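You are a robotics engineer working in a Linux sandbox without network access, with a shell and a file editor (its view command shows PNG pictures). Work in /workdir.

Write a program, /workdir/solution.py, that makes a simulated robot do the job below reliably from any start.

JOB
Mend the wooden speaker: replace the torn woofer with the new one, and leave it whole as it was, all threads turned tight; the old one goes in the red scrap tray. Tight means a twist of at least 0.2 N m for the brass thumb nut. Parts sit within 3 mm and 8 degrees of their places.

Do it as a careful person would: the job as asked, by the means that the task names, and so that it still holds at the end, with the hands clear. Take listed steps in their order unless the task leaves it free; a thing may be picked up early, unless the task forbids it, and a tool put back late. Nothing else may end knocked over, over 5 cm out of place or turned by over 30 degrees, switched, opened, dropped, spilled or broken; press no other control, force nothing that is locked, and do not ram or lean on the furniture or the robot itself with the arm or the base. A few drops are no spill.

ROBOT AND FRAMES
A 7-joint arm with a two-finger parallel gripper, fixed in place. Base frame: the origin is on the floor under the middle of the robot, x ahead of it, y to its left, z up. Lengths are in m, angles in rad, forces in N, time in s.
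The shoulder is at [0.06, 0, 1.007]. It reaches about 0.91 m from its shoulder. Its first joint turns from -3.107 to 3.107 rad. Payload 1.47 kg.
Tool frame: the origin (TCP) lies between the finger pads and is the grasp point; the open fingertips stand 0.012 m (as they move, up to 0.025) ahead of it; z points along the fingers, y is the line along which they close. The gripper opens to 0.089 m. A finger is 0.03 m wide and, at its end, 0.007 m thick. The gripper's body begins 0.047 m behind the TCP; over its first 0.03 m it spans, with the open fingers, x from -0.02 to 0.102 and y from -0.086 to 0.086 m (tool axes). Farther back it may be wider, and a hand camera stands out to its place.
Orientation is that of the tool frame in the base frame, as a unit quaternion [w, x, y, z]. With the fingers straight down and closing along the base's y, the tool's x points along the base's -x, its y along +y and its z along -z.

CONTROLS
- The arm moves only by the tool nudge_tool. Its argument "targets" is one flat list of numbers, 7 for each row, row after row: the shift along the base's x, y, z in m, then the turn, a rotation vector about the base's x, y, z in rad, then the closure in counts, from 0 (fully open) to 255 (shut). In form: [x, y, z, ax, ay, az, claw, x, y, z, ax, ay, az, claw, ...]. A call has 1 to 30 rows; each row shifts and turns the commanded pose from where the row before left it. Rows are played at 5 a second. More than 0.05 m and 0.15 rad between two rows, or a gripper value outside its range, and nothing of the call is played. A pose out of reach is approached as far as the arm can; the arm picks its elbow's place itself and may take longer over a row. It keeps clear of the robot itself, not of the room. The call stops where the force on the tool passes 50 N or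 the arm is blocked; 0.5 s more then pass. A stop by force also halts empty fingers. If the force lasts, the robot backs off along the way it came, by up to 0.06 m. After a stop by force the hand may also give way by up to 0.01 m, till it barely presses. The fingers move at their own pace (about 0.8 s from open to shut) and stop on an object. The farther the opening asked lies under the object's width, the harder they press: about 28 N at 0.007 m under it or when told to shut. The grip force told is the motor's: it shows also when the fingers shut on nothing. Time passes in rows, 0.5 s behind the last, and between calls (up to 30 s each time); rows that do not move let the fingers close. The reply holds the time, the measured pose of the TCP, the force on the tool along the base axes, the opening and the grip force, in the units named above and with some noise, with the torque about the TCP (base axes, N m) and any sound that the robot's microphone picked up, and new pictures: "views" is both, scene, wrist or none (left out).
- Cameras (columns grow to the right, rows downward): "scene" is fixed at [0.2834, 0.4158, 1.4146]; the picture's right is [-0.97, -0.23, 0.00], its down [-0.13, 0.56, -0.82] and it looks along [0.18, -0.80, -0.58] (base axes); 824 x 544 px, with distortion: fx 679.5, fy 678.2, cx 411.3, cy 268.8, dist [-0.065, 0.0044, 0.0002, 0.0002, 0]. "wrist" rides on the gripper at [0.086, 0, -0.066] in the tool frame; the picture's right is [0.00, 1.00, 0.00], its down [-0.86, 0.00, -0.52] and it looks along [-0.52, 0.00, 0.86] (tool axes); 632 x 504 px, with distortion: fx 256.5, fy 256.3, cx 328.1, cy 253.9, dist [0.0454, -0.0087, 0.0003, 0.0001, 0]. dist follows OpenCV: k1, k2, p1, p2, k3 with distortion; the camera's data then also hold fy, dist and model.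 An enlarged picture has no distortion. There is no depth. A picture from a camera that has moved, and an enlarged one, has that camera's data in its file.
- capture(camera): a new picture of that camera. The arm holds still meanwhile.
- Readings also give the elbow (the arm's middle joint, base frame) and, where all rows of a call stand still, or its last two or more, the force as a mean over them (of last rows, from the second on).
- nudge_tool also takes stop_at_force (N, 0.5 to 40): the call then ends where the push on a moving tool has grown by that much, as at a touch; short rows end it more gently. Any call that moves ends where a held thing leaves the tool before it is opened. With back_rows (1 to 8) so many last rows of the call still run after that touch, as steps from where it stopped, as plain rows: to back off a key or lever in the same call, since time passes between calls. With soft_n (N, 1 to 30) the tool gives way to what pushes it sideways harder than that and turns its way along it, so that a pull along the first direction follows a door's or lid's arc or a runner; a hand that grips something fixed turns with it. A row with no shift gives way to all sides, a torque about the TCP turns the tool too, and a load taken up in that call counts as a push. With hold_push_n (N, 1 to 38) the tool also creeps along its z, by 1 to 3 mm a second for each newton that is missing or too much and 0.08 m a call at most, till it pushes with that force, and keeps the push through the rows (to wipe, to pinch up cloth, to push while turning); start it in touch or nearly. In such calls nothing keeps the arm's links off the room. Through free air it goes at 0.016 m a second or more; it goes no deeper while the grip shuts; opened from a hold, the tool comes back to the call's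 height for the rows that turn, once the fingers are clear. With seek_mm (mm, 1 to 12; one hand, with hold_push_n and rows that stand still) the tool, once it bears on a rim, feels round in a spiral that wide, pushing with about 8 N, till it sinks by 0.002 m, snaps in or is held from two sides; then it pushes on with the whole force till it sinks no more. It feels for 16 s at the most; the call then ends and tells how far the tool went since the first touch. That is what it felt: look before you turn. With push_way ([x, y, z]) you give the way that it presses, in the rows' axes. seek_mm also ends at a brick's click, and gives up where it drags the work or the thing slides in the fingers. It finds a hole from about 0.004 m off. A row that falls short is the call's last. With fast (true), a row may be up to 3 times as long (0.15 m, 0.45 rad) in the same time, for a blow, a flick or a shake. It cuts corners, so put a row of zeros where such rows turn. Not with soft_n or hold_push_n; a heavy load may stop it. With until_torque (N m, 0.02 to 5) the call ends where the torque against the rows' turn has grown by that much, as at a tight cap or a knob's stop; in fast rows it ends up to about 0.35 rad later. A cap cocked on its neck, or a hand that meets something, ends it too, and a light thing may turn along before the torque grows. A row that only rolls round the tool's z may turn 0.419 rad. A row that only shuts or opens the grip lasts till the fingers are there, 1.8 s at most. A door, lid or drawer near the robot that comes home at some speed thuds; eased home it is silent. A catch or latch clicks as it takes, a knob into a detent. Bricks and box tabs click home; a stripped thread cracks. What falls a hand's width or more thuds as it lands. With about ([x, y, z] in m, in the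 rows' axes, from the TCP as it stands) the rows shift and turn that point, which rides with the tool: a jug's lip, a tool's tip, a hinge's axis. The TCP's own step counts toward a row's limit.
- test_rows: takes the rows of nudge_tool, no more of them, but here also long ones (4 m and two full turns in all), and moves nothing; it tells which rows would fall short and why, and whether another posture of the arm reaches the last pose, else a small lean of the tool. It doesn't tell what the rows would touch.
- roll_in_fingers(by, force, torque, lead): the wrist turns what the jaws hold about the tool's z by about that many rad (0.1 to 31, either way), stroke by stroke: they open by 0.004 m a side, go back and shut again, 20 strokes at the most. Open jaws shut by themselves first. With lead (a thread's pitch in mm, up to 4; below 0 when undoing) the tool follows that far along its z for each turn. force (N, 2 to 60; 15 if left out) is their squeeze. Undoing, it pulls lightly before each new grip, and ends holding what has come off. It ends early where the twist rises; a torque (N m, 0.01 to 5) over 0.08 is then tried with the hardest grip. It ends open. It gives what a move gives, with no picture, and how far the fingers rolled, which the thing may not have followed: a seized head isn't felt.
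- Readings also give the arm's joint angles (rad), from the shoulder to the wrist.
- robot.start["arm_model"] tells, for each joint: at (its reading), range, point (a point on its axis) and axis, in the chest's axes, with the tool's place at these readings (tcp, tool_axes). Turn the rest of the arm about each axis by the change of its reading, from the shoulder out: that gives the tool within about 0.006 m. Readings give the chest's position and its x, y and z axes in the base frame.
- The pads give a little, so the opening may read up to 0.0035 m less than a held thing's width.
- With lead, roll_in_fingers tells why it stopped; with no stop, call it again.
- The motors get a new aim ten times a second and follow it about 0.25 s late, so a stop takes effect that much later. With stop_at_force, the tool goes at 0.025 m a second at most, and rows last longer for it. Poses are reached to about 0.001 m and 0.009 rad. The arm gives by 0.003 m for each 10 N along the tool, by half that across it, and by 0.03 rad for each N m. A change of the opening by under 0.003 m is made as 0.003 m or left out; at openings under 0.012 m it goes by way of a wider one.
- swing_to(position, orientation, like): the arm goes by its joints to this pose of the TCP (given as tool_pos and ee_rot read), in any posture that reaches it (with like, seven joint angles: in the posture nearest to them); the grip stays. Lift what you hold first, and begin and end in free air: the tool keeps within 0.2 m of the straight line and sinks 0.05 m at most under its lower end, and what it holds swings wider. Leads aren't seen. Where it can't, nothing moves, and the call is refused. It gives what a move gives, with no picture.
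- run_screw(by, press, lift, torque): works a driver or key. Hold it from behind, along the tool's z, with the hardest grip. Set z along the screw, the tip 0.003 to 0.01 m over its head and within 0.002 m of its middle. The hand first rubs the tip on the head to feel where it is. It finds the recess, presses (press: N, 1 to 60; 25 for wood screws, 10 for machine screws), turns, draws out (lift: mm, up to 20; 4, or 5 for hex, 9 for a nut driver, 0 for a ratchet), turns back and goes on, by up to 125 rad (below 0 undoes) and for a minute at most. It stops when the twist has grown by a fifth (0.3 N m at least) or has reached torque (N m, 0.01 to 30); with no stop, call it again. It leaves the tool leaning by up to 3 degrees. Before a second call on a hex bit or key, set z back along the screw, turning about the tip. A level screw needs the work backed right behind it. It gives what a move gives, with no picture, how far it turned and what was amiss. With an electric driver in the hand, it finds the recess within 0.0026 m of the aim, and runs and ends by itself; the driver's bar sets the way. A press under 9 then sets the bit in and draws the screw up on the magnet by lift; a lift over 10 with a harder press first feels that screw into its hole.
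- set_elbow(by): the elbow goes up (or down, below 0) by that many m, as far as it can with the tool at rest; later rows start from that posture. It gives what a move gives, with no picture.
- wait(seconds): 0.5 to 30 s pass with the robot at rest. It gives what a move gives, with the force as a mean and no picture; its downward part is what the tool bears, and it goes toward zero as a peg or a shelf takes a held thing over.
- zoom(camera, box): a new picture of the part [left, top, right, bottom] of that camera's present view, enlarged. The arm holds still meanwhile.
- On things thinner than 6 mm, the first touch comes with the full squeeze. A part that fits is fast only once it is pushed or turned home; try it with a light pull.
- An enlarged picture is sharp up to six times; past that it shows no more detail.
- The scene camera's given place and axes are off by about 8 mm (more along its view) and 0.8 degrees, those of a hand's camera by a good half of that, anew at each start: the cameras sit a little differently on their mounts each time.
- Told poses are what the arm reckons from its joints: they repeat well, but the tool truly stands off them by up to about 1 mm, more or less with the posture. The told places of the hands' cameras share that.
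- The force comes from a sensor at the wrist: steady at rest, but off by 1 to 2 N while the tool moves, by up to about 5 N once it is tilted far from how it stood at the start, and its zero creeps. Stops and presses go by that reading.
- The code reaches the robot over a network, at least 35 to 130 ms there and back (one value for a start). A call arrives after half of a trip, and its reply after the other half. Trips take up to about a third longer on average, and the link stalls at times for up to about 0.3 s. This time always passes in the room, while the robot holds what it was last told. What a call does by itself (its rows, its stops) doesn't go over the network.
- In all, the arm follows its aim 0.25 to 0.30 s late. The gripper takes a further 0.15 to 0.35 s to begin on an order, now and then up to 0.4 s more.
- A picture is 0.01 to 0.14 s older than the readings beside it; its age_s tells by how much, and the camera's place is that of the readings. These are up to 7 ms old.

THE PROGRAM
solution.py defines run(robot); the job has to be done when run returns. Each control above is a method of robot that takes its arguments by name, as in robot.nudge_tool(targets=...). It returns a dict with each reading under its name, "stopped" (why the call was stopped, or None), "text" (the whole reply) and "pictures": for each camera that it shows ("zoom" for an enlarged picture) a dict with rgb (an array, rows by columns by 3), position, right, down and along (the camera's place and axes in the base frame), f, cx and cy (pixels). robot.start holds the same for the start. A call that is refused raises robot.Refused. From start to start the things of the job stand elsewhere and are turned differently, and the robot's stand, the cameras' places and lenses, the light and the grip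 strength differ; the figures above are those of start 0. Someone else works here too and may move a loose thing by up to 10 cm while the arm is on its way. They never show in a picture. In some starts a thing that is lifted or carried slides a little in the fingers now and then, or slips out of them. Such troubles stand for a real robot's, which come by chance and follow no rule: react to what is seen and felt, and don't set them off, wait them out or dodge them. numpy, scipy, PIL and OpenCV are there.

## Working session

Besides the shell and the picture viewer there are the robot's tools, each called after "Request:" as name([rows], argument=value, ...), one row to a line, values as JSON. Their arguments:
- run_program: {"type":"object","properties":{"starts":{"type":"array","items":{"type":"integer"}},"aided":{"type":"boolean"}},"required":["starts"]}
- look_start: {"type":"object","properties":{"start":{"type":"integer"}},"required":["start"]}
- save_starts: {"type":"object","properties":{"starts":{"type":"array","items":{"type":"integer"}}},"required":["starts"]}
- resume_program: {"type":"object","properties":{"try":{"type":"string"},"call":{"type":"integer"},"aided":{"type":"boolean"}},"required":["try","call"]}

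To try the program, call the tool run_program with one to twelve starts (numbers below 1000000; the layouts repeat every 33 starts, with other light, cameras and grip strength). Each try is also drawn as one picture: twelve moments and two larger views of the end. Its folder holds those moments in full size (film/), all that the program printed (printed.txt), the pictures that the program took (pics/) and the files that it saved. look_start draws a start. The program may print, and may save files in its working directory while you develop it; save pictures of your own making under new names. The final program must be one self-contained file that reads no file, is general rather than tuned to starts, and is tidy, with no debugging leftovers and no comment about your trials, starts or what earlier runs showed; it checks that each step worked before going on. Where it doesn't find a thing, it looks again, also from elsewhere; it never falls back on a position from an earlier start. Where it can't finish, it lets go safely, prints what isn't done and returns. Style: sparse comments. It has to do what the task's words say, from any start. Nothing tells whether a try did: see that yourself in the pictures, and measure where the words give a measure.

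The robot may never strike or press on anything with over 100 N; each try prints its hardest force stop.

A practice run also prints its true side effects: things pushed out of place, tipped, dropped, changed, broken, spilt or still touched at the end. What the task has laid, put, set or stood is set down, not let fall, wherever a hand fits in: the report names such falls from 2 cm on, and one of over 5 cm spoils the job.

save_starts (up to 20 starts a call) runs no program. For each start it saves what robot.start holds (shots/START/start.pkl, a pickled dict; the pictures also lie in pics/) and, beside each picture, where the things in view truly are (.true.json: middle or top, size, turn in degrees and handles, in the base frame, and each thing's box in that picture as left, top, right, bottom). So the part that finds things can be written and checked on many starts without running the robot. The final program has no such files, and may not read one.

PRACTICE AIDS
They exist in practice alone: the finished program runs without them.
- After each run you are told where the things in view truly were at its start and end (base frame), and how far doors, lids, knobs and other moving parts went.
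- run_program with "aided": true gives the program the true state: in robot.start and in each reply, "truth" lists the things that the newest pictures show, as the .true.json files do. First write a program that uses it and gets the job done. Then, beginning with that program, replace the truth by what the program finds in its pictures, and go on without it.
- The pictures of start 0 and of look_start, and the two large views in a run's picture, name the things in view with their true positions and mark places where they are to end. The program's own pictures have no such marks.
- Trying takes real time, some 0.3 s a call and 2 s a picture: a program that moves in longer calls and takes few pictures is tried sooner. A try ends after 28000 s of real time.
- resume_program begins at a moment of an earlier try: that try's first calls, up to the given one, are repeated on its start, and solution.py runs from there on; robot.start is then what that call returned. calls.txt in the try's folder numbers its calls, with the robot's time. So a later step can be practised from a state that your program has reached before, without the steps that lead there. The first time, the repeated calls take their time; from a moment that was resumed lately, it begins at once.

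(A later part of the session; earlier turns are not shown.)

```bash
cd /workdir && cat src/a_core.py src/b_parts.py
```

```text
"""Replace the torn woofer of the wooden speaker and put the speaker together again."""
from dataclasses import dataclass, field, replace
from itertools import product

import cv2
import numpy as np
from scipy import ndimage
from scipy.optimize import least_squares
from scipy.spatial.transform import Rotation

TABLE = 0.74
SHOULDER = np.array([0.06, 0.0, 1.007])
MM = 0.001
SIDES = (1, -1)


class Unfinished(Exception):
    """The job cannot go on."""


class Retry(Exception):
    """A step went wrong in a way that a fresh look and a fresh grip may mend."""


# ---------------------------------------------------------------- frames

def wrap(angle):
    return (angle + np.pi) % (2 * np.pi) - np.pi


def frame(shift=(0, 0, 0), turn=(0, 0, 0)):
    T = np.eye(4)
    T[:3, :3] = Rotation.from_rotvec(turn).as_matrix()
    T[:3, 3] = shift
    return T


def frames(x):
    T = np.tile(np.eye(4), (len(x), 1, 1))
    T[:, :3, :3], T[:, :3, 3] = Rotation.from_rotvec(x[:, 3:]).as_matrix(), x[:, :3]
    return T


def level(x, y, z, yaw=0.0):
    return frame((x, y, z), (0, 0, yaw))


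def raised(T, dz):
    return frame((0, 0, dz)) @ T


def moved_to(T, position):
    return frame(np.asarray(position) - T[:3, 3]) @ T


def inv(T):
    return np.linalg.inv(T)


def apply(T, points):
    return np.asarray(points, float) @ T[:3, :3].T + T[:3, 3]


def turn_of(T):
    return Rotation.from_matrix(T[:3, :3]).as_rotvec()


def yaw_of(T):
    return np.arctan2(T[1, 0], T[0, 0])


def tilt_of(T):
    return np.arccos(np.minimum(1.0, abs(T[..., 2, 2])))


def gap(A, B):
    return np.linalg.norm(A[:2, 3] - B[:2, 3])


def bearing(p):
    return np.arctan2(p[..., 1] - SHOULDER[1], p[..., 0] - SHOULDER[0])


def radius(p):
    return np.hypot(p[..., 0] - SHOULDER[0], p[..., 1] - SHOULDER[1])


def polar(r, angle, z):
    return np.array([SHOULDER[0] + r * np.cos(angle), SHOULDER[1] + r * np.sin(angle), z])


def hand(position, yaw, lean=0.0):
    """Tool pose with the fingers down, x along yaw, and the tips swung towards x by lean."""
    return level(*position, yaw) @ frame(turn=(np.pi, 0, 0)) @ frame(turn=(0, lean, 0))


# ---------------------------------------------------------------- shapes
# A shape is an array of edge points: place (3), direction (3), the signed radius for the outline
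# of a round rod, the face (1 top, -1 foot) that the edge needs to show, or else the wall beside it.

def circle(x, y, z, r, n, face=0, wall=False):
    a = (np.arange(n) + 0.5) / n * 2 * np.pi
    return np.stack([x + r * np.cos(a), y + r * np.sin(a), z + 0 * a,
                     -np.sin(a), np.cos(a), 0 * a, 0 * a, face + 0 * a, wall + 0 * a], 1)


def line(p, q, n, r=0.0):
    p, q = np.array(p, float), np.array(q, float)
    places = p + (np.arange(n)[:, None] + 0.5) / n * (q - p)
    return np.hstack([places, np.tile([*(q - p) / np.linalg.norm(q - p), r, 0, 0], (n, 1))])


def rod(p, q, n, r):
    return np.vstack([line(p, q, n, r), line(p, q, n, -r)])


def oblong(a, b, z, corner, n):
    return join(*[line((corner - a, s * b, z), (a - corner, s * b, z), n) for s in SIDES],
                *[line((s * a, corner - b, z), (s * a, b - corner, z), int(n * b / a)) for s in SIDES])


def join(*shapes):
    return np.vstack(shapes)


def placed(T, shape):
    return np.hstack([apply(T, shape[:, :3]), shape[:, 3:6] @ T[:3, :3].T, shape[:, 6:]])


# ---------------------------------------------------------------- the speaker's parts
# Each part's frame lies at the middle of its foot; the cabinet's x points to the tweeter.

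BORE = -0.036
STUD = 0.069
POST = (0.042, 0.018)
TWEETER = (0.086, 0, 0.084)
PEGS = ((0.107, 0.072, 0.092, 0.005), (-0.107, 0.072, 0.092, 0.005),       # sockets, studs and posts:
        (BORE, STUD, 0.113, 0.002), (*POST, 0.098, 0.002))                  # x, y, top and radius
PITCH = 1 * MM
TRAY_FLOOR = 4 * MM
LEANS = np.arange(-0.3, 1.16, 0.05)     # how the hand can lean as it puts a part down


@dataclass(eq=False)
class Part:
    name: str
    shape: np.ndarray
    rings: tuple                # centre and radii of the circles that it is first found by
    repeat: float               # the turn after which it looks the same, 0 if it is round
    size: tuple                 # half length, half width and height
    grip: tuple = (0, 0, 0)     # where the TCP goes
    yaws: tuple = (0, np.pi)    # the ways the hand may face on it, best first
    width: float = 0.0
    opening: float = 0.0
    seat: np.ndarray = None     # its place in the cabinet
    mesh: float = 0.0           # how far over its seat it meets its posts, studs or sockets
    push: float = 0.0           # the force that takes it home
    snaps: bool = False
    colour: str = ""
    solid: np.ndarray = None    # the shape of a round part from any side
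    wall: tuple = ()            # the heights between which a round part is widest
    off: np.ndarray = field(default_factory=frame)      # how it rests on the cabinet, from its seat
    pose: np.ndarray = None     # where it was last seen
    spot: np.ndarray = None     # where it is laid aside

    def middle(self):
        return np.array((0, 0, np.mean(self.wall)) if self.wall else self.rings[0], float)

    def has_knob(self):
        return abs(self.grip[0]) < self.width

    def alike(self, T):
        """The poses in which it looks as it does at T."""
        return [T @ level(0, 0, 0, yaw) for yaw in np.arange(0, 6.28, self.repeat or np.pi / 12)]

    def least_turned(self, T, old):
        return min(self.alike(T), key=lambda P: np.linalg.norm(turn_of(P @ inv(old))))

    def grips(self):
        """Tool poses in the part's frame; the hand leans only as far as it has to."""
        for size in np.arange(0, 1.1 if self.name.endswith("woofer") else 0.45, 0.05):
            for lean in {size, -size}:
                corner = 0.025 * (np.cos(lean) - 1) + 0.014 * abs(np.sin(lean))
                for yaw in self.yaws:
                    yield level(*self.grip, yaw) @ hand((-0.014 * np.sin(lean), 0, corner), 0, lean)

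    def odd_grips(self):
        """Tool poses in the part's frame for when it lies anyhow, and the width that each one grips."""
        if not self.wall:
            return [(T @ grip, self.width) for T in self.alike(np.eye(4)) for grip in self.grips()]
        grips, half = [], np.ptp(self.wall) / 2
        for (depth, aside), lean in product(((0.008, 0.005), (0.005, 0.005), (0.0035, 0.005), (0.005, 0.015),
                                             (0.005, -0.015)), np.arange(-np.pi, np.pi, 0.1)):
            if abs(aside) * abs(np.cos(lean)) > 0.011:
                continue
            back = frame((aside, 0, depth - 0.025 - half * abs(np.cos(lean))))
            grips += [(T @ hand(self.middle(), 0, lean) @ back, self.width) for T in self.alike(np.eye(4))]
            grips += [(level(0, 0, self.size[2] / 2, lean) @ frame((0, 0.026 * side - depth * side, 0),
                                                                   (side * np.pi / 2, 0, 0)), self.size[2])
                      for side in SIDES]
        return grips

    def landings(self, grips):
        """For each lean and grip: the point of the bench under the part, from the TCP, and a price
        for letting go of it askew or aloft."""
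        poses = np.array([hand((0, 0, 0), 0, lean) for lean in LEANS])[:, None] @ inv(grips)
        points = self.solid[::2, :3] if self.wall else np.zeros((1, 3))
        foot = (poses[..., 2, :3] @ points.T).min(-1) + poses[..., 2, 3]
        fall = np.maximum(foot + (0.025 * np.cos(LEANS) + 0.015 * abs(np.sin(LEANS)))[:, None], 0)
        under = poses[..., :3, :3] @ self.middle() + poses[..., :3, 3]
        under[..., 2] = foot - fall
        return under, 3 * np.arccos(np.clip(poses[..., 2, 2], -1, 1)) + 400 * fall + 0.2 * abs(LEANS)[:, None]


def apart(part, A, B):
    """How far the part's points lie from each other in two poses, at the most."""
    return np.linalg.norm(apply(A, part.shape[:, :3]) - apply(B, part.shape[:, :3]), axis=1).max()


def cabinet_part():
    shape = join(circle(*TWEETER, 0.026, 48), circle(*TWEETER, 0.0123, 20), oblong(0.12, 0.085, 0.081, 0.02, 16))
    return Part("cabinet", shape, (TWEETER, (0.026, 0.0123)), 2 * np.pi, (0.12, 0.085, 0.113))


def tray_part():
    shape = join(oblong(0.0875, 0.07, 0.03, 0.018, 14), oblong(0.0845, 0.067, 0.03, 0.018, 14))
    return Part("scrap tray", shape, ((0, 0, 0.02), ()), np.pi, (0.088, 0.07, 0.074))


def guard_part():
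    wires = [rod((-0.1, y, 0.0415), (0.1, y, 0.0415), 14, 0.0012) for y in np.linspace(-0.05, 0.05, 6)]
    bars = [join(rod((-0.1, s * 0.072, 0.0412), (0.1, s * 0.072, 0.0412), 18, 0.0023),
                 rod((s * 0.107, -0.064, 0.0412), (s * 0.107, 0.064, 0.0412), 18, 0.0023),
                 rod((0, s * 0.02, 0.0407), (0, s * 0.066, 0.0407), 6, 0.0019)) for s in SIDES]
    legs = [rod((a * 0.107, b * 0.072, 0.016), (a * 0.107, b * 0.072, 0.032), 3, 0.0025)
            for a in SIDES for b in SIDES]
    return Part("wire guard", join(*wires, *bars, *legs, circle(0, 0, 0.057, 0.011, 36)),
                ((0, 0, 0.057), (0.011,)), np.pi, (0.112, 0.077, 0.057), grip=(0, 0, 0.069),
                width=0.0296, opening=0.046, seat=level(0, 0, 0.083), mesh=0.009, push=30, snaps=True)


def cap_part(colour, side):
    shape = join(circle(0, 0, 0.0194, 0.007, 30), circle(0, 0, 0, 0.008, 30, -1, True),
                 rod((0, 0, 0.001), (0, 0, 0.012), 4, 0.0079))
    solid = join(circle(0, 0, 0.0194, 0.007, 24, 1, True), circle(0, 0, 0, 0.008, 24, -1, True),
                 circle(0, 0, 0, 0.0032, 14, -1), rod((0, 0, 0), (0, 0, 0.017), 9, 0.0079))
    return Part(colour + " cap", shape, ((0, 0, 0.0194), (0.0072,)), 0, (0.008, 0.008, 0.02),
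                grip=(0.004, 0, 0.032), width=0.016, opening=0.022, seat=level(POST[0], side * POST[1], 0.086),
                mesh=0.012, push=22, snaps=True, colour=colour, solid=solid, wall=(0.001, 0.017))


def nut_part(side):
    shape = join(circle(0, 0, 0.014, 0.0123, 40), circle(0, 0, 0.014, 0.0033, 16))
    solid = join(circle(0, 0, 0.014, 0.0123, 32, 1, True), circle(0, 0, 0.014, 0.0033, 14, 1),
                 circle(0, 0, 0.006, 0.0127, 24, -1, True), circle(0, 0, 0, 0.008, 26, -1),
                 circle(0, 0, 0, 0.0033, 14, -1), rod((0, 0, 0.006), (0, 0, 0.013), 4, 0.013))
    return Part("thumb nut", shape, ((0, 0, 0.014), (0.0123, 0.0033)), 0, (0.013, 0.013, 0.014),
                grip=(0, 0, 0.0285), width=0.0255, opening=0.038, seat=level(BORE, side * STUD, 0.098),
                mesh=0.015, colour="brass", solid=solid, wall=(0.006, 0.0135))


def ring_part():
    outer = circle(0, 0, 0.012, 0.0636, 90)
    ears = [join(circle(0, s * STUD, 0.012, 0.0036, 12), line((-0.01, s * 0.08, 0.012), (0.01, s * 0.08, 0.012), 8),
                 *[line((x, s * 0.065, 0.012), (x, s * 0.078, 0.012), 7) for x in (-0.012, 0.012)]) for s in SIDES]
    return Part("clamp ring", join(outer[abs(outer[:, 0]) > 0.014], circle(0, 0, 0.012, 0.0497, 70), *ears),
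                ((0, 0, 0.012), (0.0636, 0.0497)), np.pi, (0.064, 0.08, 0.012), grip=(-0.0555, 0, 0.0275),
                yaws=(np.pi / 2, -np.pi / 2), width=0.016, opening=0.028, seat=level(BORE, 0, 0.086),
                mesh=0.027, push=5)


def woofer_part(name):
    tab = [join(circle(0.078, s * POST[1], 0.054, 0.0072, 16), circle(0.078, s * POST[1], 0.054, 0.0036, 10),
                line((0.056, s * 0.027, 0.054), (0.087, s * 0.027, 0.054), 10)) for s in SIDES]
    shape = join(circle(0, 0, 0.0523, 0.04, 70), circle(0, 0, 0.054, 0.056, 70), *tab,
                 line((0.089, -0.025, 0.054), (0.089, 0.025, 0.054), 14))
    return Part(name, shape, ((0, 0, 0.053), (0.04, 0.056)), 2 * np.pi, (0.089, 0.056, 0.069), grip=(0, 0, 0.071),
                yaws=tuple(sorted(np.arange(-12, 12) * np.pi / 12, key=abs)), width=0.022, opening=0.04,
                seat=level(BORE, 0, 0.032), mesh=0.05, push=6)
```

```bash
cd /workdir && cat src/f_bench.py
```

```text
# ---------------------------------------------------------------- room on the benches

CELL = 5 * MM
HAND_BODY = (-0.04, 0.13, 0.072)
GREEN_MAT = (-0.333, -0.13)
MARGINS = (0.02, 0.012, 0.006)


def covers(T, points, back, front, side):
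    local = apply(inv(level(*T[:3, 3], yaw_of(T))), points)
    return (local[..., 0] > back) & (local[..., 0] < front) & (abs(local[..., 1]) < side)


def footprint(part, T, points, margin):
    return covers(T, points, -part.size[0] - margin, part.size[0] + margin, part.size[1] + margin)


def hand_points(opening):
    """Points on the fingers, the gripper's body and the wrist, in the tool frame."""
    finger = ((0, 0.025), (0.004, 0.025), (0.008, 0.025), (0.011, 0), (0.02, -0.015), (0.034, -0.035))
    return np.array([*[(x, side * (opening / 2 + y), z) for x in np.linspace(-0.015, 0.015, 7)
                       for y, z in finger for side in SIDES],
                     *product(np.linspace(-0.03, 0.105, 7), np.linspace(-0.062, 0.062, 6), [-0.047]),
                     *join(*[circle(0, 0, z, 0.044, 12) for z in np.linspace(-0.07, -0.29, 10)])[:, :3],
                     *product((-0.07, 0), np.linspace(-0.13, 0.13, 9), (-0.2, -0.23, -0.26, -0.29))])


def spread(image):
    """By how much the values differ round each cell."""
    square = np.ones((3, 3), np.uint8)
    return (cv2.dilate(image, square) - cv2.erode(image, square)).max(2)


def looks_bare(tone, clear, wood):
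    """The cells that have the bench's colour, or lie in light or shade with no edge between."""
    hue = -np.diff(tone)
    off = np.minimum(*[np.linalg.norm(hue - known, axis=2) for known in (wood, wood + GREEN_MAT)])
    plain = clear & (off < 0.07) & (tone.max(2) < np.log(250))
    smooth = ndimage.binary_opening(clear & (off < 0.25) & (spread(tone) < 0.17) & (spread(hue) < 0.07), iterations=2)
    return plain | ndimage.binary_propagation(ndimage.binary_erosion(plain & smooth, iterations=3), mask=smooth)


def hull(cells, shape):
    inside = np.zeros(shape, np.uint8)
    if len(cells):
        cv2.fillConvexPoly(inside, cv2.convexHull(cells[:, ::-1].astype(np.int32)), 1)
    return inside > 0


class Bench:
    """A map of the bare bench top, and of how high the rest may stand."""

    def __init__(self, eye, views, cabinet, tray, things):
        self.eye, self.cabinet, self.tray, self.things = eye, cabinet, tray, things
        tones, seen = [], []
        for view in views:
            self.grid, rgb, clear = eye.top_view(view, cv2.GaussianBlur(view.rgb, (0, 0), 1.2),
                                                 np.array([*SHOULDER[:2], TABLE]), 0.95, CELL)
            tones.append(np.log(rgb + np.float32(4)))
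            seen.append(clear)
        tones, seen = np.array(tones), np.array(seen)
        around = footprint(tray, tray.pose, self.grid, 0.05) & ~footprint(tray, tray.pose, self.grid, 0.015)
        wood = np.median(-np.diff(tones[seen & around]), 0)
        votes = sum(looks_bare(tone, clear, wood) * 1 for tone, clear in zip(tones, seen))
        labels, _ = ndimage.label(ndimage.binary_opening(votes > 0.45 * seen.sum(0), iterations=2))
        self.bare = (labels > 0) & (np.bincount(labels.ravel())[labels] * CELL ** 2 > 0.008)
        cells = np.argwhere(self.bare)
        self.top = hull(cells, self.bare.shape)
        self.brink = np.exp(-ndimage.distance_transform_edt(self.top) * CELL / 0.07)

        behind = hull(np.vstack([cells, 4 * cells - 3 * (len(self.bare) // 2)]), self.bare.shape)
        self.heights = 0.3 * ndimage.binary_opening(behind & ~self.bare & seen.any(0), iterations=2)
        self.heights[self.occupied(None, 0.04)] = 0

    def cells(self, points):
        index = np.round((points[..., :2] - self.grid[0, 0, :2]) / CELL).astype(int)
        return tuple(np.moveaxis(np.clip(index, 0, len(self.grid) - 1), -1, 0)[::-1])

    def occupied(self, without, margin):
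        return np.any([footprint(thing, thing.pose, self.grid, margin)
                       for thing in self.things if thing is not without], 0)

    def relief(self, without):
        """Heights with each thing taken as a block."""
        heights = self.heights.copy()
        for thing in self.things:
            if thing is not without:
                here = footprint(thing, thing.pose, self.grid, 0.005)
                heights[here] = np.maximum(heights[here], thing.size[2])
        return heights

    def terrain(self, without):
        """The height over the floor of the known things' surfaces, in more detail."""
        cabinet, tray = self.cabinet, self.tray
        heights = TABLE + 0.03 * footprint(tray, tray.pose, self.grid, 0.001)
        heights[footprint(tray, tray.pose, self.grid, -0.005)] = TABLE + TRAY_FLOOR
        heights[footprint(cabinet, cabinet.pose, self.grid, 0.002)] = TABLE + 0.082
        heights[np.linalg.norm(self.grid - apply(cabinet.pose, (BORE, 0, 0)), axis=2) < 0.036] = TABLE + 0.066
        tops = [placed(cabinet.pose, circle(x, side * y, z, r, 8)) for x, y, z, r in PEGS for side in SIDES]
        for thing in self.things:
            if thing is not without:
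                knob = [circle(*thing.grip[:2], thing.size[2], share * thing.width, 16) for share in (0.15, 0.45)]
                tops.append(placed(thing.pose, join(thing.shape, *knob) if thing.width else thing.shape))
        tops = join(*tops)
        np.maximum.at(heights, self.cells(tops), tops[:, 2])
        return heights

    def clash(self, tools, opening, part):
        """For each tool pose: by how many mm the hand is in known things, plus a price for unknown ones."""
        local, terrain = hand_points(opening), self.terrain(part)
        points = local @ np.swapaxes(tools[:, :3, :3], 1, 2) + tools[:, None, :3, 3]
        cells, z = self.cells(points), points[..., 2] - MM
        ground = np.where(local[:, 2] > -0.04, terrain[cells], ndimage.maximum_filter(terrain, 5)[cells])
        unknown = TABLE + self.heights[cells] > np.maximum(z, TABLE)
        return np.maximum(ground - z, 0).max(1) / MM + 2 * unknown.any(1) + 10 * unknown.mean(1)

    def bar(self, part, T):
        self.bare &= ~footprint(part, T, self.grid, 0.02)

    def crowding(self, tool, part):
        """The area under the gripper's body on which something may stand too high."""
        high = TABLE + self.relief(part) > tool[2, 3] + 0.043
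        return (covers(tool, self.grid, *HAND_BODY) & high).sum() * CELL ** 2

    def reserved(self, without, margin):
        return np.any([footprint(thing, thing.spot, self.grid, margin) for thing in self.things
                       if thing is not without and thing.spot is not None] + [np.zeros_like(self.bare)], 0)

    def find_spot(self, part, grip, near, margin, heed_plans=True):
        """A pose for a part on bare bench, with room for the hand, and a way to it clear of the bench's edge."""
        busy = ~self.bare | self.occupied(part, 0.012) | self.reserved(part, 0.012) & heed_plans
        high = self.relief(part) > grip[2, 3] + 0.043
        half, spots = len(self.grid) // 2, []
        patch = self.grid[half - 45:half + 46, half - 45:half + 46] - self.grid[half, half]
        for yaw in np.arange(0, 2 * np.pi, np.pi / 18):
            T = level(0, 0, 0, yaw)
            base = footprint(part, T, patch, margin) | covers(T @ grip, patch, -0.018 - margin, 0.018 + margin,
                                                              part.opening / 2 + 0.012 + margin)
            blocked = sum(cv2.filter2D(np.float32(area), -1, np.float32(kernel))
                          for area, kernel in ((busy, base), (high, covers(T @ grip, patch, *HAND_BODY))))
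            places = self.grid[(blocked < 0.5) & (radius(self.grid) < 0.69) & (abs(bearing(self.grid)) < SWEEP_LIMIT)]
            spots.append(frames(np.hstack([places, 0 * places])) @ T)
        spots = np.concatenate(spots)
        spots = spots[workable(spots @ grip, 0.1)]
        if not len(spots):
            return None
        roll, way = roll_of(spots @ grip), spots[:, :3, 3] - near[:3, 3]
        brink = np.mean([self.brink[self.cells(near[:3, 3] + share * way)] for share in (0.15, 0.3, 0.6, 1, 1)], 0)
        cost = (np.linalg.norm(way[:, :2], axis=1) + (2.0 if part.wall else 0.5) * brink
                + 0.03 * abs(roll - roll_of(near)) + 0.5 * tilt_of(grip) ** 2 * abs(roll))
        best = np.argsort(cost)[np.unique(np.geomspace(1, len(cost), 16000).astype(int)) - 1]
        clash = self.clash(raised(spots[best] @ grip, 2 * MM), part.opening, part)
        cost = cost[best] + clash * (30 if part.wall and tilt_of(grip) > 0.5 else 0.3)
        return spots[best[np.argmin(cost)]] if cost.min() < 10 else None

    def hidden(self, points, tool):
        """Which points lie behind the cabinet for the camera."""
        camera, cabinet = (tool @ self.eye.mount)[:3, 3], self.cabinet
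        share = (TABLE + 0.08 - points[..., 2:]) / (camera[2] - points[..., 2:])
        behind = [footprint(cabinet, cabinet.pose, points + k * share * (camera - points), 0) for k in (0.5, 1)]
        return (share[..., 0] > 0) & (behind[0] | behind[1])

    def chances(self, part, comparisons):
        """For each cell, how likely it is that a lost part lies there, going by what has changed in pictures."""
        points = np.dstack([self.grid[..., :2], self.terrain(part) + part.size[2] / 2])
        hits, looks = 0.15, 0.5
        for old, poses, new in comparisons:
            u = new.pixels(apply(self.eye.into(new), points))
            seen = (new.sample(new.clear & old.clear, u) > 0) & ~self.hidden(points, new.tool)
            for thing, then in zip(self.things, poses):
                if thing is not part and np.linalg.norm((then - thing.pose)[:3, 3]) > 5 * MM:
                    for T in (then, thing.pose):
                        seen &= ~footprint(thing, T, self.grid, 0.005 + 0.6 * thing.size[2])
            changed = new.sample(cv2.blur(np.float32(self.eye.changes(old, new, part)), (3, 3)), u) * seen
            patches = ndimage.maximum_filter(ndimage.uniform_filter(changed, round(2 * part.size[1] / CELL)), 3)
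            hits, looks = hits + np.minimum(1, 2.5 * patches) * seen, looks + seen
        return hits / looks * (self.top | self.occupied(part, 0)) * (radius(self.grid) < 0.97)

    def taken(self, part, points):
        """Which points lie in round things of the part's size, that must not be taken for it."""
        twins = [apply(other.pose, (0, 0, other.size[2] - 0.008)) for other in self.things
                 if other is not part and other.has_knob() and (part.wall or other.size == part.size)]
        if part.wall:
            twins += [apply(self.cabinet.pose, (x, side * y, z - 0.006)) for x, y, z, _ in PEGS[:2] for side in SIDES]
        reach = 0.009 if part.wall else 0.05
        return sum((np.linalg.norm(points - twin, axis=-1) < reach for twin in twins), np.zeros(points.shape[:-1])) > 0

    def resting_places(self, part, place, span, random):
        """Random points round a place at which a part's middle could be."""
        points = random.uniform((-span, -span, 0.003), (span, span, 0.16), (600000, 3)) + (*place[:2], TABLE)
        if part.wall:
            points = points[points[:, 2] < TABLE + self.relief(part)[self.cells(points)] + 0.02]
        else:
            points[::4, 2] = TABLE + part.middle()[2]
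        points = points[points[:, 2] > self.terrain(part)[self.cells(points)] - 0.016]
        return points[~self.taken(part, points)]
```

```bash
cd /workdir && sed -n 1,400p src/g_job.py
```

```text
# ---------------------------------------------------------------- the job

FOUND = 0.42
SEEN = 0.27
ROLL_STEP = 0.415
ROLL_STOP = 2.85
THREAD_TURNS = 6.3
TWIST = 0.32
SLACK = 0.012
GIVE = 0.8 * MM             # how far the arm may yield to each newton


class Job:
    def __init__(self, robot):
        self.arm = Arm(robot)
        self.eye = Eye(self.arm)
        self.cabinet, self.tray = cabinet_part(), tray_part()
        self.torn, self.woofer = woofer_part("torn woofer"), woofer_part("new woofer")
        self.ring, self.guard = ring_part(), guard_part()
        self.nuts = [nut_part(side) for side in SIDES]
        self.caps = [cap_part("red", -1), cap_part("black", 1)]
        self.fitted = [self.torn, self.ring, *self.nuts, *self.caps, self.guard]
        self.things = [self.cabinet, self.tray, self.woofer, *self.fitted]
        self.bench = None
        self.held = self.hold = self.astray = None
        self.width = self.opening = 0.0
        self.memories, self.tried, self.decoys = [], [], []
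        self.random = np.random.default_rng(0)

    def steps(self):
        # Both nuts go on before either is tightened, or the ring tips up and jams.
        return [(self.survey, self.cabinet),
                *[(self.take_off, part) for part in (self.guard, *self.caps, *self.nuts, self.ring)],
                (self.scrap, self.torn),
                *[(self.put_on, part) for part in (self.woofer, self.ring, *self.nuts)],
                *[(self.tighten, nut) for nut in (self.nuts[1], *self.nuts)],
                *[(self.put_on, part) for part in (*self.caps, self.guard)]]

    def attempt(self, step, part):
        for tries in range(8):
            try:
                if tries:
                    self.recover(part, tries > 2)
                return step(part)
            except Retry as trouble:
                log('RETRY', trouble, brief(self.arm))  #dbg
                print(f"{trouble}; trying again")
        raise Unfinished("one step went wrong time after time")

    def recover(self, part, move):
        safe = self.holding() and part not in self.fitted and not self.astray
        self.astray = None if safe or part is self.cabinet else self.held or self.astray or part
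        self.empty_hand()
        if self.bench:
            self.locate(self.cabinet)
        if self.astray:
            self.retrieve(self.astray, move)
        self.astray = None

    def empty_hand(self):
        part = self.held
        if self.holding() and part not in self.fitted:
            self.arm.rise(part.mesh + 0.01, 4 * MM, stop_at_force=12)
            self.lay_aside(part)
        elif part:
            self.let_go()

    def withdraw(self):
        for _ in range(2):
            try:
                self.empty_hand()
            except (Retry, Unfinished):
                pass
        if self.held:
            self.lower(moved_to(self.arm.tool, (*self.arm.tool[:2, 3], TABLE + self.held.grip[2])), 4)
            self.let_go()
        self.arm.rise(max(0.0, TABLE + 0.26 - self.arm.height), 0.04)

    # ------------------------------------------------------------ getting about

    def cruise(self):
        """A height of the TCP at which the hand and what it holds pass over the speaker."""
        tallest = 0.14 if self.guard in self.fitted else self.cabinet.size[2]
        if self.astray:
            tallest += 1.2 * self.astray.size[0]
        if not self.held:
            return TABLE + tallest + 0.047
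        return TABLE + tallest + self.held.grip[2] + (0.012 if self.held.wall else 0.02)

    def go(self, T):
        if not self.arm.travel(T, self.cruise(), 0.02 if self.held else 0.038):
            raise Retry("the hand was stopped on its way")

    def lower(self, T, force):
        """Straight down until the hand bears on something; tells how far above T that was."""
        arm, near, aim = self.arm, raised(T, 5 * MM), raised(T, -4 * MM - force * GIVE)
        if arm.height < near[2, 3] + MM or arm.move(near, 3 * MM, stop_at_force=force):
            if arm.move(aim, 1.5 * MM, stop_at_force=force):
                arm.rise(arm.height - aim[2, 3])
        log('lower', force, (arm.tool[:3, 3] - T[:3, 3]) * 1000, brief(arm))  #dbg
        return arm.height - T[2, 3]

    def viewpoint(self, place, size, yaw=None):
        T = hand((*place[:2], self.cruise()), bearing(place) if yaw is None else yaw)
        T = T @ frame((0.45 * min(size, 0.12) - 0.055, 0, 0))
        if workable(T, 0):
            return T
        if radius(place) < 0.5:
            return hand(polar(max(radius(place), 0.33), bearing(place), self.cruise()), bearing(place))
        return within_reach(hand(polar(radius(place) - 0.12, bearing(place), self.cruise() + 0.03),
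                                 bearing(place), 0.6))

    def look_at(self, part, margin=0.015):
        return self.eye.look(apply(part.pose, part.shape[:, :3]), margin)

    def look_round(self, place, size):
        """Three pictures of a place, from different sides."""
        tools = [within_reach(self.viewpoint(place, size, bearing(place) + turn) @ frame((x, y, 0)))
                 for turn in (0, 1.4, -1.4, 2.5, -2.5) for x, y in ((-0.01, 0.08), (-0.01, -0.08), (0.06, 0), (0, 0))]
        views = []
        for T in sorted(tools, key=lambda T: bool(self.bench.hidden(place, T))):
            far = all(gap(T @ self.eye.mount, view.tool @ self.eye.mount) > 0.05 for view in views)
            if len(views) < 3 and far and radius(T[:3, 3]) > 0.31:
                self.go(T)
                self.arm.rest()
                views.append(self.eye.look(circle(*place, size, 12)[:, :3], 0.4 * size))
        return views

    def remember(self, view):
        """Keeps a picture, and where things stood in it, to compare with later."""
        self.memories.append((view, [thing.pose for thing in self.things]))

    def revisit(self, view):
        self.arm.set_claw(view.opening)
        self.go(view.tool)
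        self.arm.settle(view.tool, MM)
        return self.eye.look()

    # ------------------------------------------------------------ the cabinet

    def seat(self, part):
        return self.cabinet.pose @ part.seat

    def place_cabinet(self, T):
        self.cabinet.pose = level(*T[:2, 3], TABLE, yaw_of(T))
        for part in self.fitted:
            part.pose = self.seat(part) @ part.off

    def set_on_cabinet(self, part, T):
        part.pose, part.off = T, inv(self.seat(part)) @ T
        if part not in self.fitted:
            self.fitted.append(part)

    def bore(self):
        filled = self.torn in self.fitted or self.woofer in self.fitted
        return circle(BORE, 0, 0.0843, 0.04, 60) if filled else circle(BORE, 0, 0.082, 0.0468, 60)

    def speaker(self):
        """The cabinet with what is on it, as one thing to look for."""
        shapes = [self.cabinet.shape]
        if self.ring in self.fitted:
            shapes += [circle(BORE, 0, 0.098, r, 70) for r in self.ring.rings[1]]
        else:
            shapes.append(self.bore())
        if self.guard in self.fitted:
            shapes.append(circle(0, 0, 0.14, 0.011, 36))
        return replace(self.cabinet, shape=join(*shapes))

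    def marks(self):
        """The sharp edges by which the cabinet's place is measured."""
        shapes = [circle(*TWEETER, 0.026, 48), circle(*TWEETER, 0.0123, 20), self.bore()]
        shapes += [circle(a * 0.107, b * 0.072, 0.092, 0.0032, 10) for a in SIDES for b in SIDES
                   if self.guard not in self.fitted]
        for nut in self.nuts:
            x, y, z = nut.seat[:3, 3]
            bare = join(rod((x, y, z + 0.002), (x, y, 0.111), 8, 0.003), circle(x, y, 0.113, 0.002, 10))
            shapes.append(placed(nut.seat @ nut.off, nut.shape) if nut in self.fitted else bare)
        return join(*shapes)

    def measure_cabinet(self, view, T):
        return self.eye.refine([view], self.marks(), T, (MM, MM, 0.3 * MM, 0, 0, 0.01), np.array([1.5, 0.8, 0.6]) * MM)

    # ------------------------------------------------------------ finding

    def sweep(self, bearings, reach=0.43):
        views = []
        for angle in sorted(set(np.clip(bearings, -SWEEP_LIMIT, SWEEP_LIMIT)),
                            reverse=bool(bearing(self.arm.tool[:3, 3]) > np.mean(bearings))):
            self.go(hand(polar(reach, angle, TABLE + 0.34), angle, 0.72))
            views.append(self.eye.look())
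        return views

    def search(self, view, part, near, span):
        """A part's best pose and score on the bench, away from the things that it could be taken for."""
        if part is self.tray:
            return self.eye.search_tray(view, part, near, span)
        if part is self.cabinet:
            return self.eye.search(view, self.speaker(), near, span)
        others = [other for other in self.things if other is not part and other.pose is not None
                  and (other is self.cabinet or other.size == part.size)]
        return self.eye.search(view, part, near, span, count=6 if part.repeat else 20, barred=lambda T: any(
            footprint(other, other.pose, T[:3, 3], 0) for other in others))

    def spot_in(self, views, part, errors=(0,)):
        T, score = best_of(self.search(view, part, polar(0.6, bearing(view.tool[:3, 3]), TABLE + dz), 0.45)
                           for view in views for dz in errors)
        log('spot_in', part.name, pp(T), round(score, 2))  #dbg
        return level(*T[:2, 3], TABLE, yaw_of(T)) if score > FOUND else None

    def survey(self, cabinet):
        arm, scene = self.arm, self.arm.robot.start["pictures"]["scene"]
        eye, way = np.array(scene["position"]), np.array(scene["along"])
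        middle, here = bearing(eye + way * (TABLE - eye[2]) / way[2]), bearing(arm.tool[:3, 3])
        arm.rise(max(0.0, TABLE + 0.3 - arm.height))
        arm.swing(hand(polar(0.43, here, TABLE + 0.34), here, 0.72))
        views, missing, measured = [], "the speaker", False
        for offsets, reach in (((-1, -0.5, 0, 0.5, 1), 0.43), ((-1.45, -0.25, 0.75, 1.45), 0.38),
                               ((-2, -0.75, 0.25, 1.25, 2), 0.5)):
            views += self.sweep(middle + np.array(offsets), reach)
            if not measured:
                cabinet.pose = self.spot_in(views, cabinet, np.arange(-2, 3) * 5 * MM)
                measured = cabinet.pose is not None and self.calibrate()
            if not measured:
                continue
            for view in views:
                view.mask(self.eye.mount)
            self.tray.pose, self.woofer.pose = self.spot_in(views, self.tray), self.spot_in(views, self.woofer)
            if self.tray.pose is None or self.woofer.pose is None:
                missing = "the scrap tray" if self.tray.pose is None else "the new woofer"
                continue
            self.bench = Bench(self.eye, views, cabinet, self.tray, self.things)
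            if any(self.plan_spots(margin) for margin in (MARGINS[:1] if len(views) <= 5 else MARGINS)):
                for view in views:
                    self.remember(view)
                return
            missing = "room to lay the parts aside"
        raise Unfinished(missing + " was not found")

    def calibrate(self):
        speaker, sightings = self.speaker(), []
        for k, roll in enumerate((-0.8, -2.3, 2.3, 0.8)):
            place = speaker.pose[:3, 3]
            T = hand((*place[:2], TABLE + 0.215), bearing(place) - roll) @ frame((0, 0.035 * (-1) ** k, 0))
            self.go(within_reach(T))
            self.arm.rest()
            view = self.look_at(speaker, 0.02)
            T, score = best_of(self.eye.search(view, speaker, place + (0, 0, dz), 0.13)
                               for dz in np.arange(-4, 5) * 4 * MM)
            log('calib view', pp(T), round(score, 2), self.arm.joints)  #dbg
            if score > FOUND:
                T = self.eye.refine([view], speaker.shape, T, [5 * MM] * 3 + [0.01] * 3, np.array([3, 2, 1]) * MM)
                speaker.pose = level(*T[:2, 3], TABLE, yaw_of(T))
                sightings = [(v, P) for v, P in sightings if gap(P, T) < 0.04] + [(view, T)]
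        if len(sightings) < 3:
            return False
        shape = join(self.marks(), placed(self.guard.seat, self.guard.shape),
                     *[circle(BORE, 0, 0.098, r, 70) for r in self.ring.rings[1]])
        self.place_cabinet(self.eye.calibrate(shape, sightings))
        for view, _ in sightings:  #dbg
            log('residual', diff(self.cabinet.pose, self.measure_cabinet(view, self.cabinet.pose)))  #dbg
        return True

    def locate(self, part, yaw=None):
        """Looks closely at a thing that stands on the bench, and hunts for it if it has gone."""
        for misses in range(8):
            self.go(self.viewpoint(part.pose[:3, 3], part.size[0], yaw))
            self.arm.rest()
            view, old = self.look_at(part, 0.02), part.pose
            T, score = self.search(view, part, (*old[:2, 3], TABLE), 0.025)
            log('locate', part.name, pp(T), round(score, 2), diff(old, T), truth(part, T))  #dbg
            if score < (SEEN if part.wall else FOUND):
                if part.width:
                    raise Retry(f"the {part.name} is not where it was")
                self.hunt(part, misses)
                continue
            T = level(*T[:2, 3], TABLE, yaw_of(T))
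            if part is self.cabinet:
                T = self.measure_cabinet(view, T)
                log('   cabinet', diff(old, T))  #dbg
                if apart(part, old, T) > MM:
                    self.place_cabinet(T)
            else:
                part.pose = part.least_turned(T, old)
            if gap(old, T) < (3 * MM if part is self.cabinet else 0.012):
                if not self.astray:
                    self.remember(self.eye.look())
                return
        raise Unfinished(f"the {part.name} was not found")

    def hunt(self, part, round_):
        """Searches the bench round the place where a thing was last seen, from several sides."""
        place = part.pose[:3, 3]
        for out, side in ((0, 0), (0, 0.14), (0, -0.14), (-0.14, 0), (0.14, 0))[round_ % 3:]:
            r, angle = radius(place) + out, bearing(place) + side / radius(place)
            self.go(within_reach(hand(polar(max(r - 0.14, 0.32), angle, TABLE + 0.2 + part.size[0]), angle, 0.45)))
            self.arm.rest()
            T, score = self.search(self.eye.look(), part, polar(r, angle, TABLE), 0.17)
            log('hunt', part.name, pp(T), round(score, 2), truth(part, T))  #dbg
            if score > FOUND:
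                part.pose = level(*T[:2, 3], TABLE, yaw_of(T))
                if part is self.cabinet:
                    self.place_cabinet(T)
                return
        raise Unfinished(f"the {part.name} was not found")

    # ------------------------------------------------------------ room for the parts

    def plan_spots(self, margin):
        """Sets room aside for each part that will have to stand on the bench."""
        parts = [self.guard, self.ring, self.woofer, *self.nuts, *self.caps]
        for part in parts:
            part.spot = None
        for part in parts:
            grip = self.choose_grip(part)[0] if part is self.woofer else self.seat_grip(part)
            if part is not self.woofer or grip is not None and tilt_of(grip) > 0.01:
                part.spot = self.bench.find_spot(part, grip, self.seat(part) @ grip, margin)
                log('spot', part.name, pp(part.spot), margin)  #dbg
                if part.spot is None:
                    return False
        return True

    def free_spot(self, part, grip, near):
        spots = (self.bench.find_spot(part, grip, near, margin, heed) for heed in (True, False) for margin in MARGINS)
        return next((spot for spot in spots if spot is not None), None)

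    def lay_aside(self, part):
        """Puts the held part on a free spot, as nearly upright as the hand can turn it; tells whether it stands."""
        grips = [inv(self.hold)]
        stands = not part.wall or (tilt_of(grips[0]) < 0.5 and self.hold[2, 2] < 0
                                   and self.hold[0, 2] > LEANS[0]
                                   and apply(grips[0], hand_points(self.width))[:, 2].min() > -MM)
        if not stands:
            under, price = part.landings(np.array(grips))
            grips = [hand(-under[k, 0], 0, LEANS[k]) for k in np.argsort(price[:, 0])]
        for grip in grips:
            spot = self.free_spot(part, grip, self.seat(part) @ grip if stands else self.arm.tool)
            if spot is not None:
                break
        else:
            raise Unfinished(f"there is no room to put the {part.name} down")
        log('aside', part.name, pp(spot), pp(spot @ grip), round(float(roll_of(spot @ grip)), 2), stands)  #dbg
        try:
            self.set_down(spot, None if stands else grip)
        except Retry:
            if self.holding():
                self.bench.bar(part, spot)
            raise
        part.spot = None
        return stands

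    # ------------------------------------------------------------ gripping

    def seat_grip(self, part):
        for grip in part.grips():
            if workable(self.seat(part) @ grip, part.mesh + 0.02):
                return grip
        raise Unfinished(f"the place of the {part.name} is out of reach")

    def choose_grip(self, part, goals=(), lift=0.03):
        """A grip, the pose to take the part in and the goal for it, with the most room for the hand."""
        seated = part in self.fitted
        options, least = [], None
        for rank, grip in enumerate(part.grips()):
            if least is not None and tilt_of(grip) > least + 0.01:
                break
            for goal in [T for T in goals if workable(T @ grip, lift)] if goals else [None]:
                for turned, pose in enumerate([part.pose] if seated else part.alike(part.pose)):
                    if workable(pose @ grip, 0.03 + part.mesh * seated):
                        least = tilt_of(grip)
                        ends = [T @ grip for T in (pose, goal) if T is not None]
                        cost = 0.1 * rank + 0.05 * abs(roll_of(ends[0]) - roll_of(ends[-1]))
                        cost += 0.15 * part.repeat * turned + 2000 * sum(self.bench.crowding(T, part) for T in ends)
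                        options.append((cost, grip, pose, goal))
        return min(options, key=lambda option: option[0])[1:] if options else (None, None, None)

    def holding(self):
        return self.held is not None and -0.005 < self.arm.opening - self.width < 0.004

    def grasp(self, part, grip):
        arm = self.arm
        arm.set_claw(part.opening)
        self.go(raised(part.pose @ grip, 0.03))
        arm.settle(raised(part.pose @ grip, 0.03), 0.8 * MM)
        view = self.look_at(part)
        T, score = self.eye.track([view], part, part.pose, (5 * MM, 5 * MM, 0.3 * MM, 0, 0, 0.05 * bool(part.repeat)))
        log('last look', part.name, diff(part.pose, T), round(score, 2), truth(part, T))  #dbg
        if score < SEEN or gap(T, part.pose) > 4 * MM:
            raise Retry(f"the {part.name} is not where it was")
        if part not in self.fitted:
            part.pose = moved_to(T, (*T[:2, 3], part.pose[2, 3]))
        arm.settle(raised(part.pose @ grip, 0.03), 0.8 * MM)
        self.close_on(part, part.pose @ grip, part.width)

    def close_on(self, part, tool, width):
        arm, start = self.arm, self.arm.tool
        self.width, self.opening = width, arm.opening
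        if not arm.move(tool, 4 * MM, stop_at_force=5):
            arm.move(start, 0.01)
```

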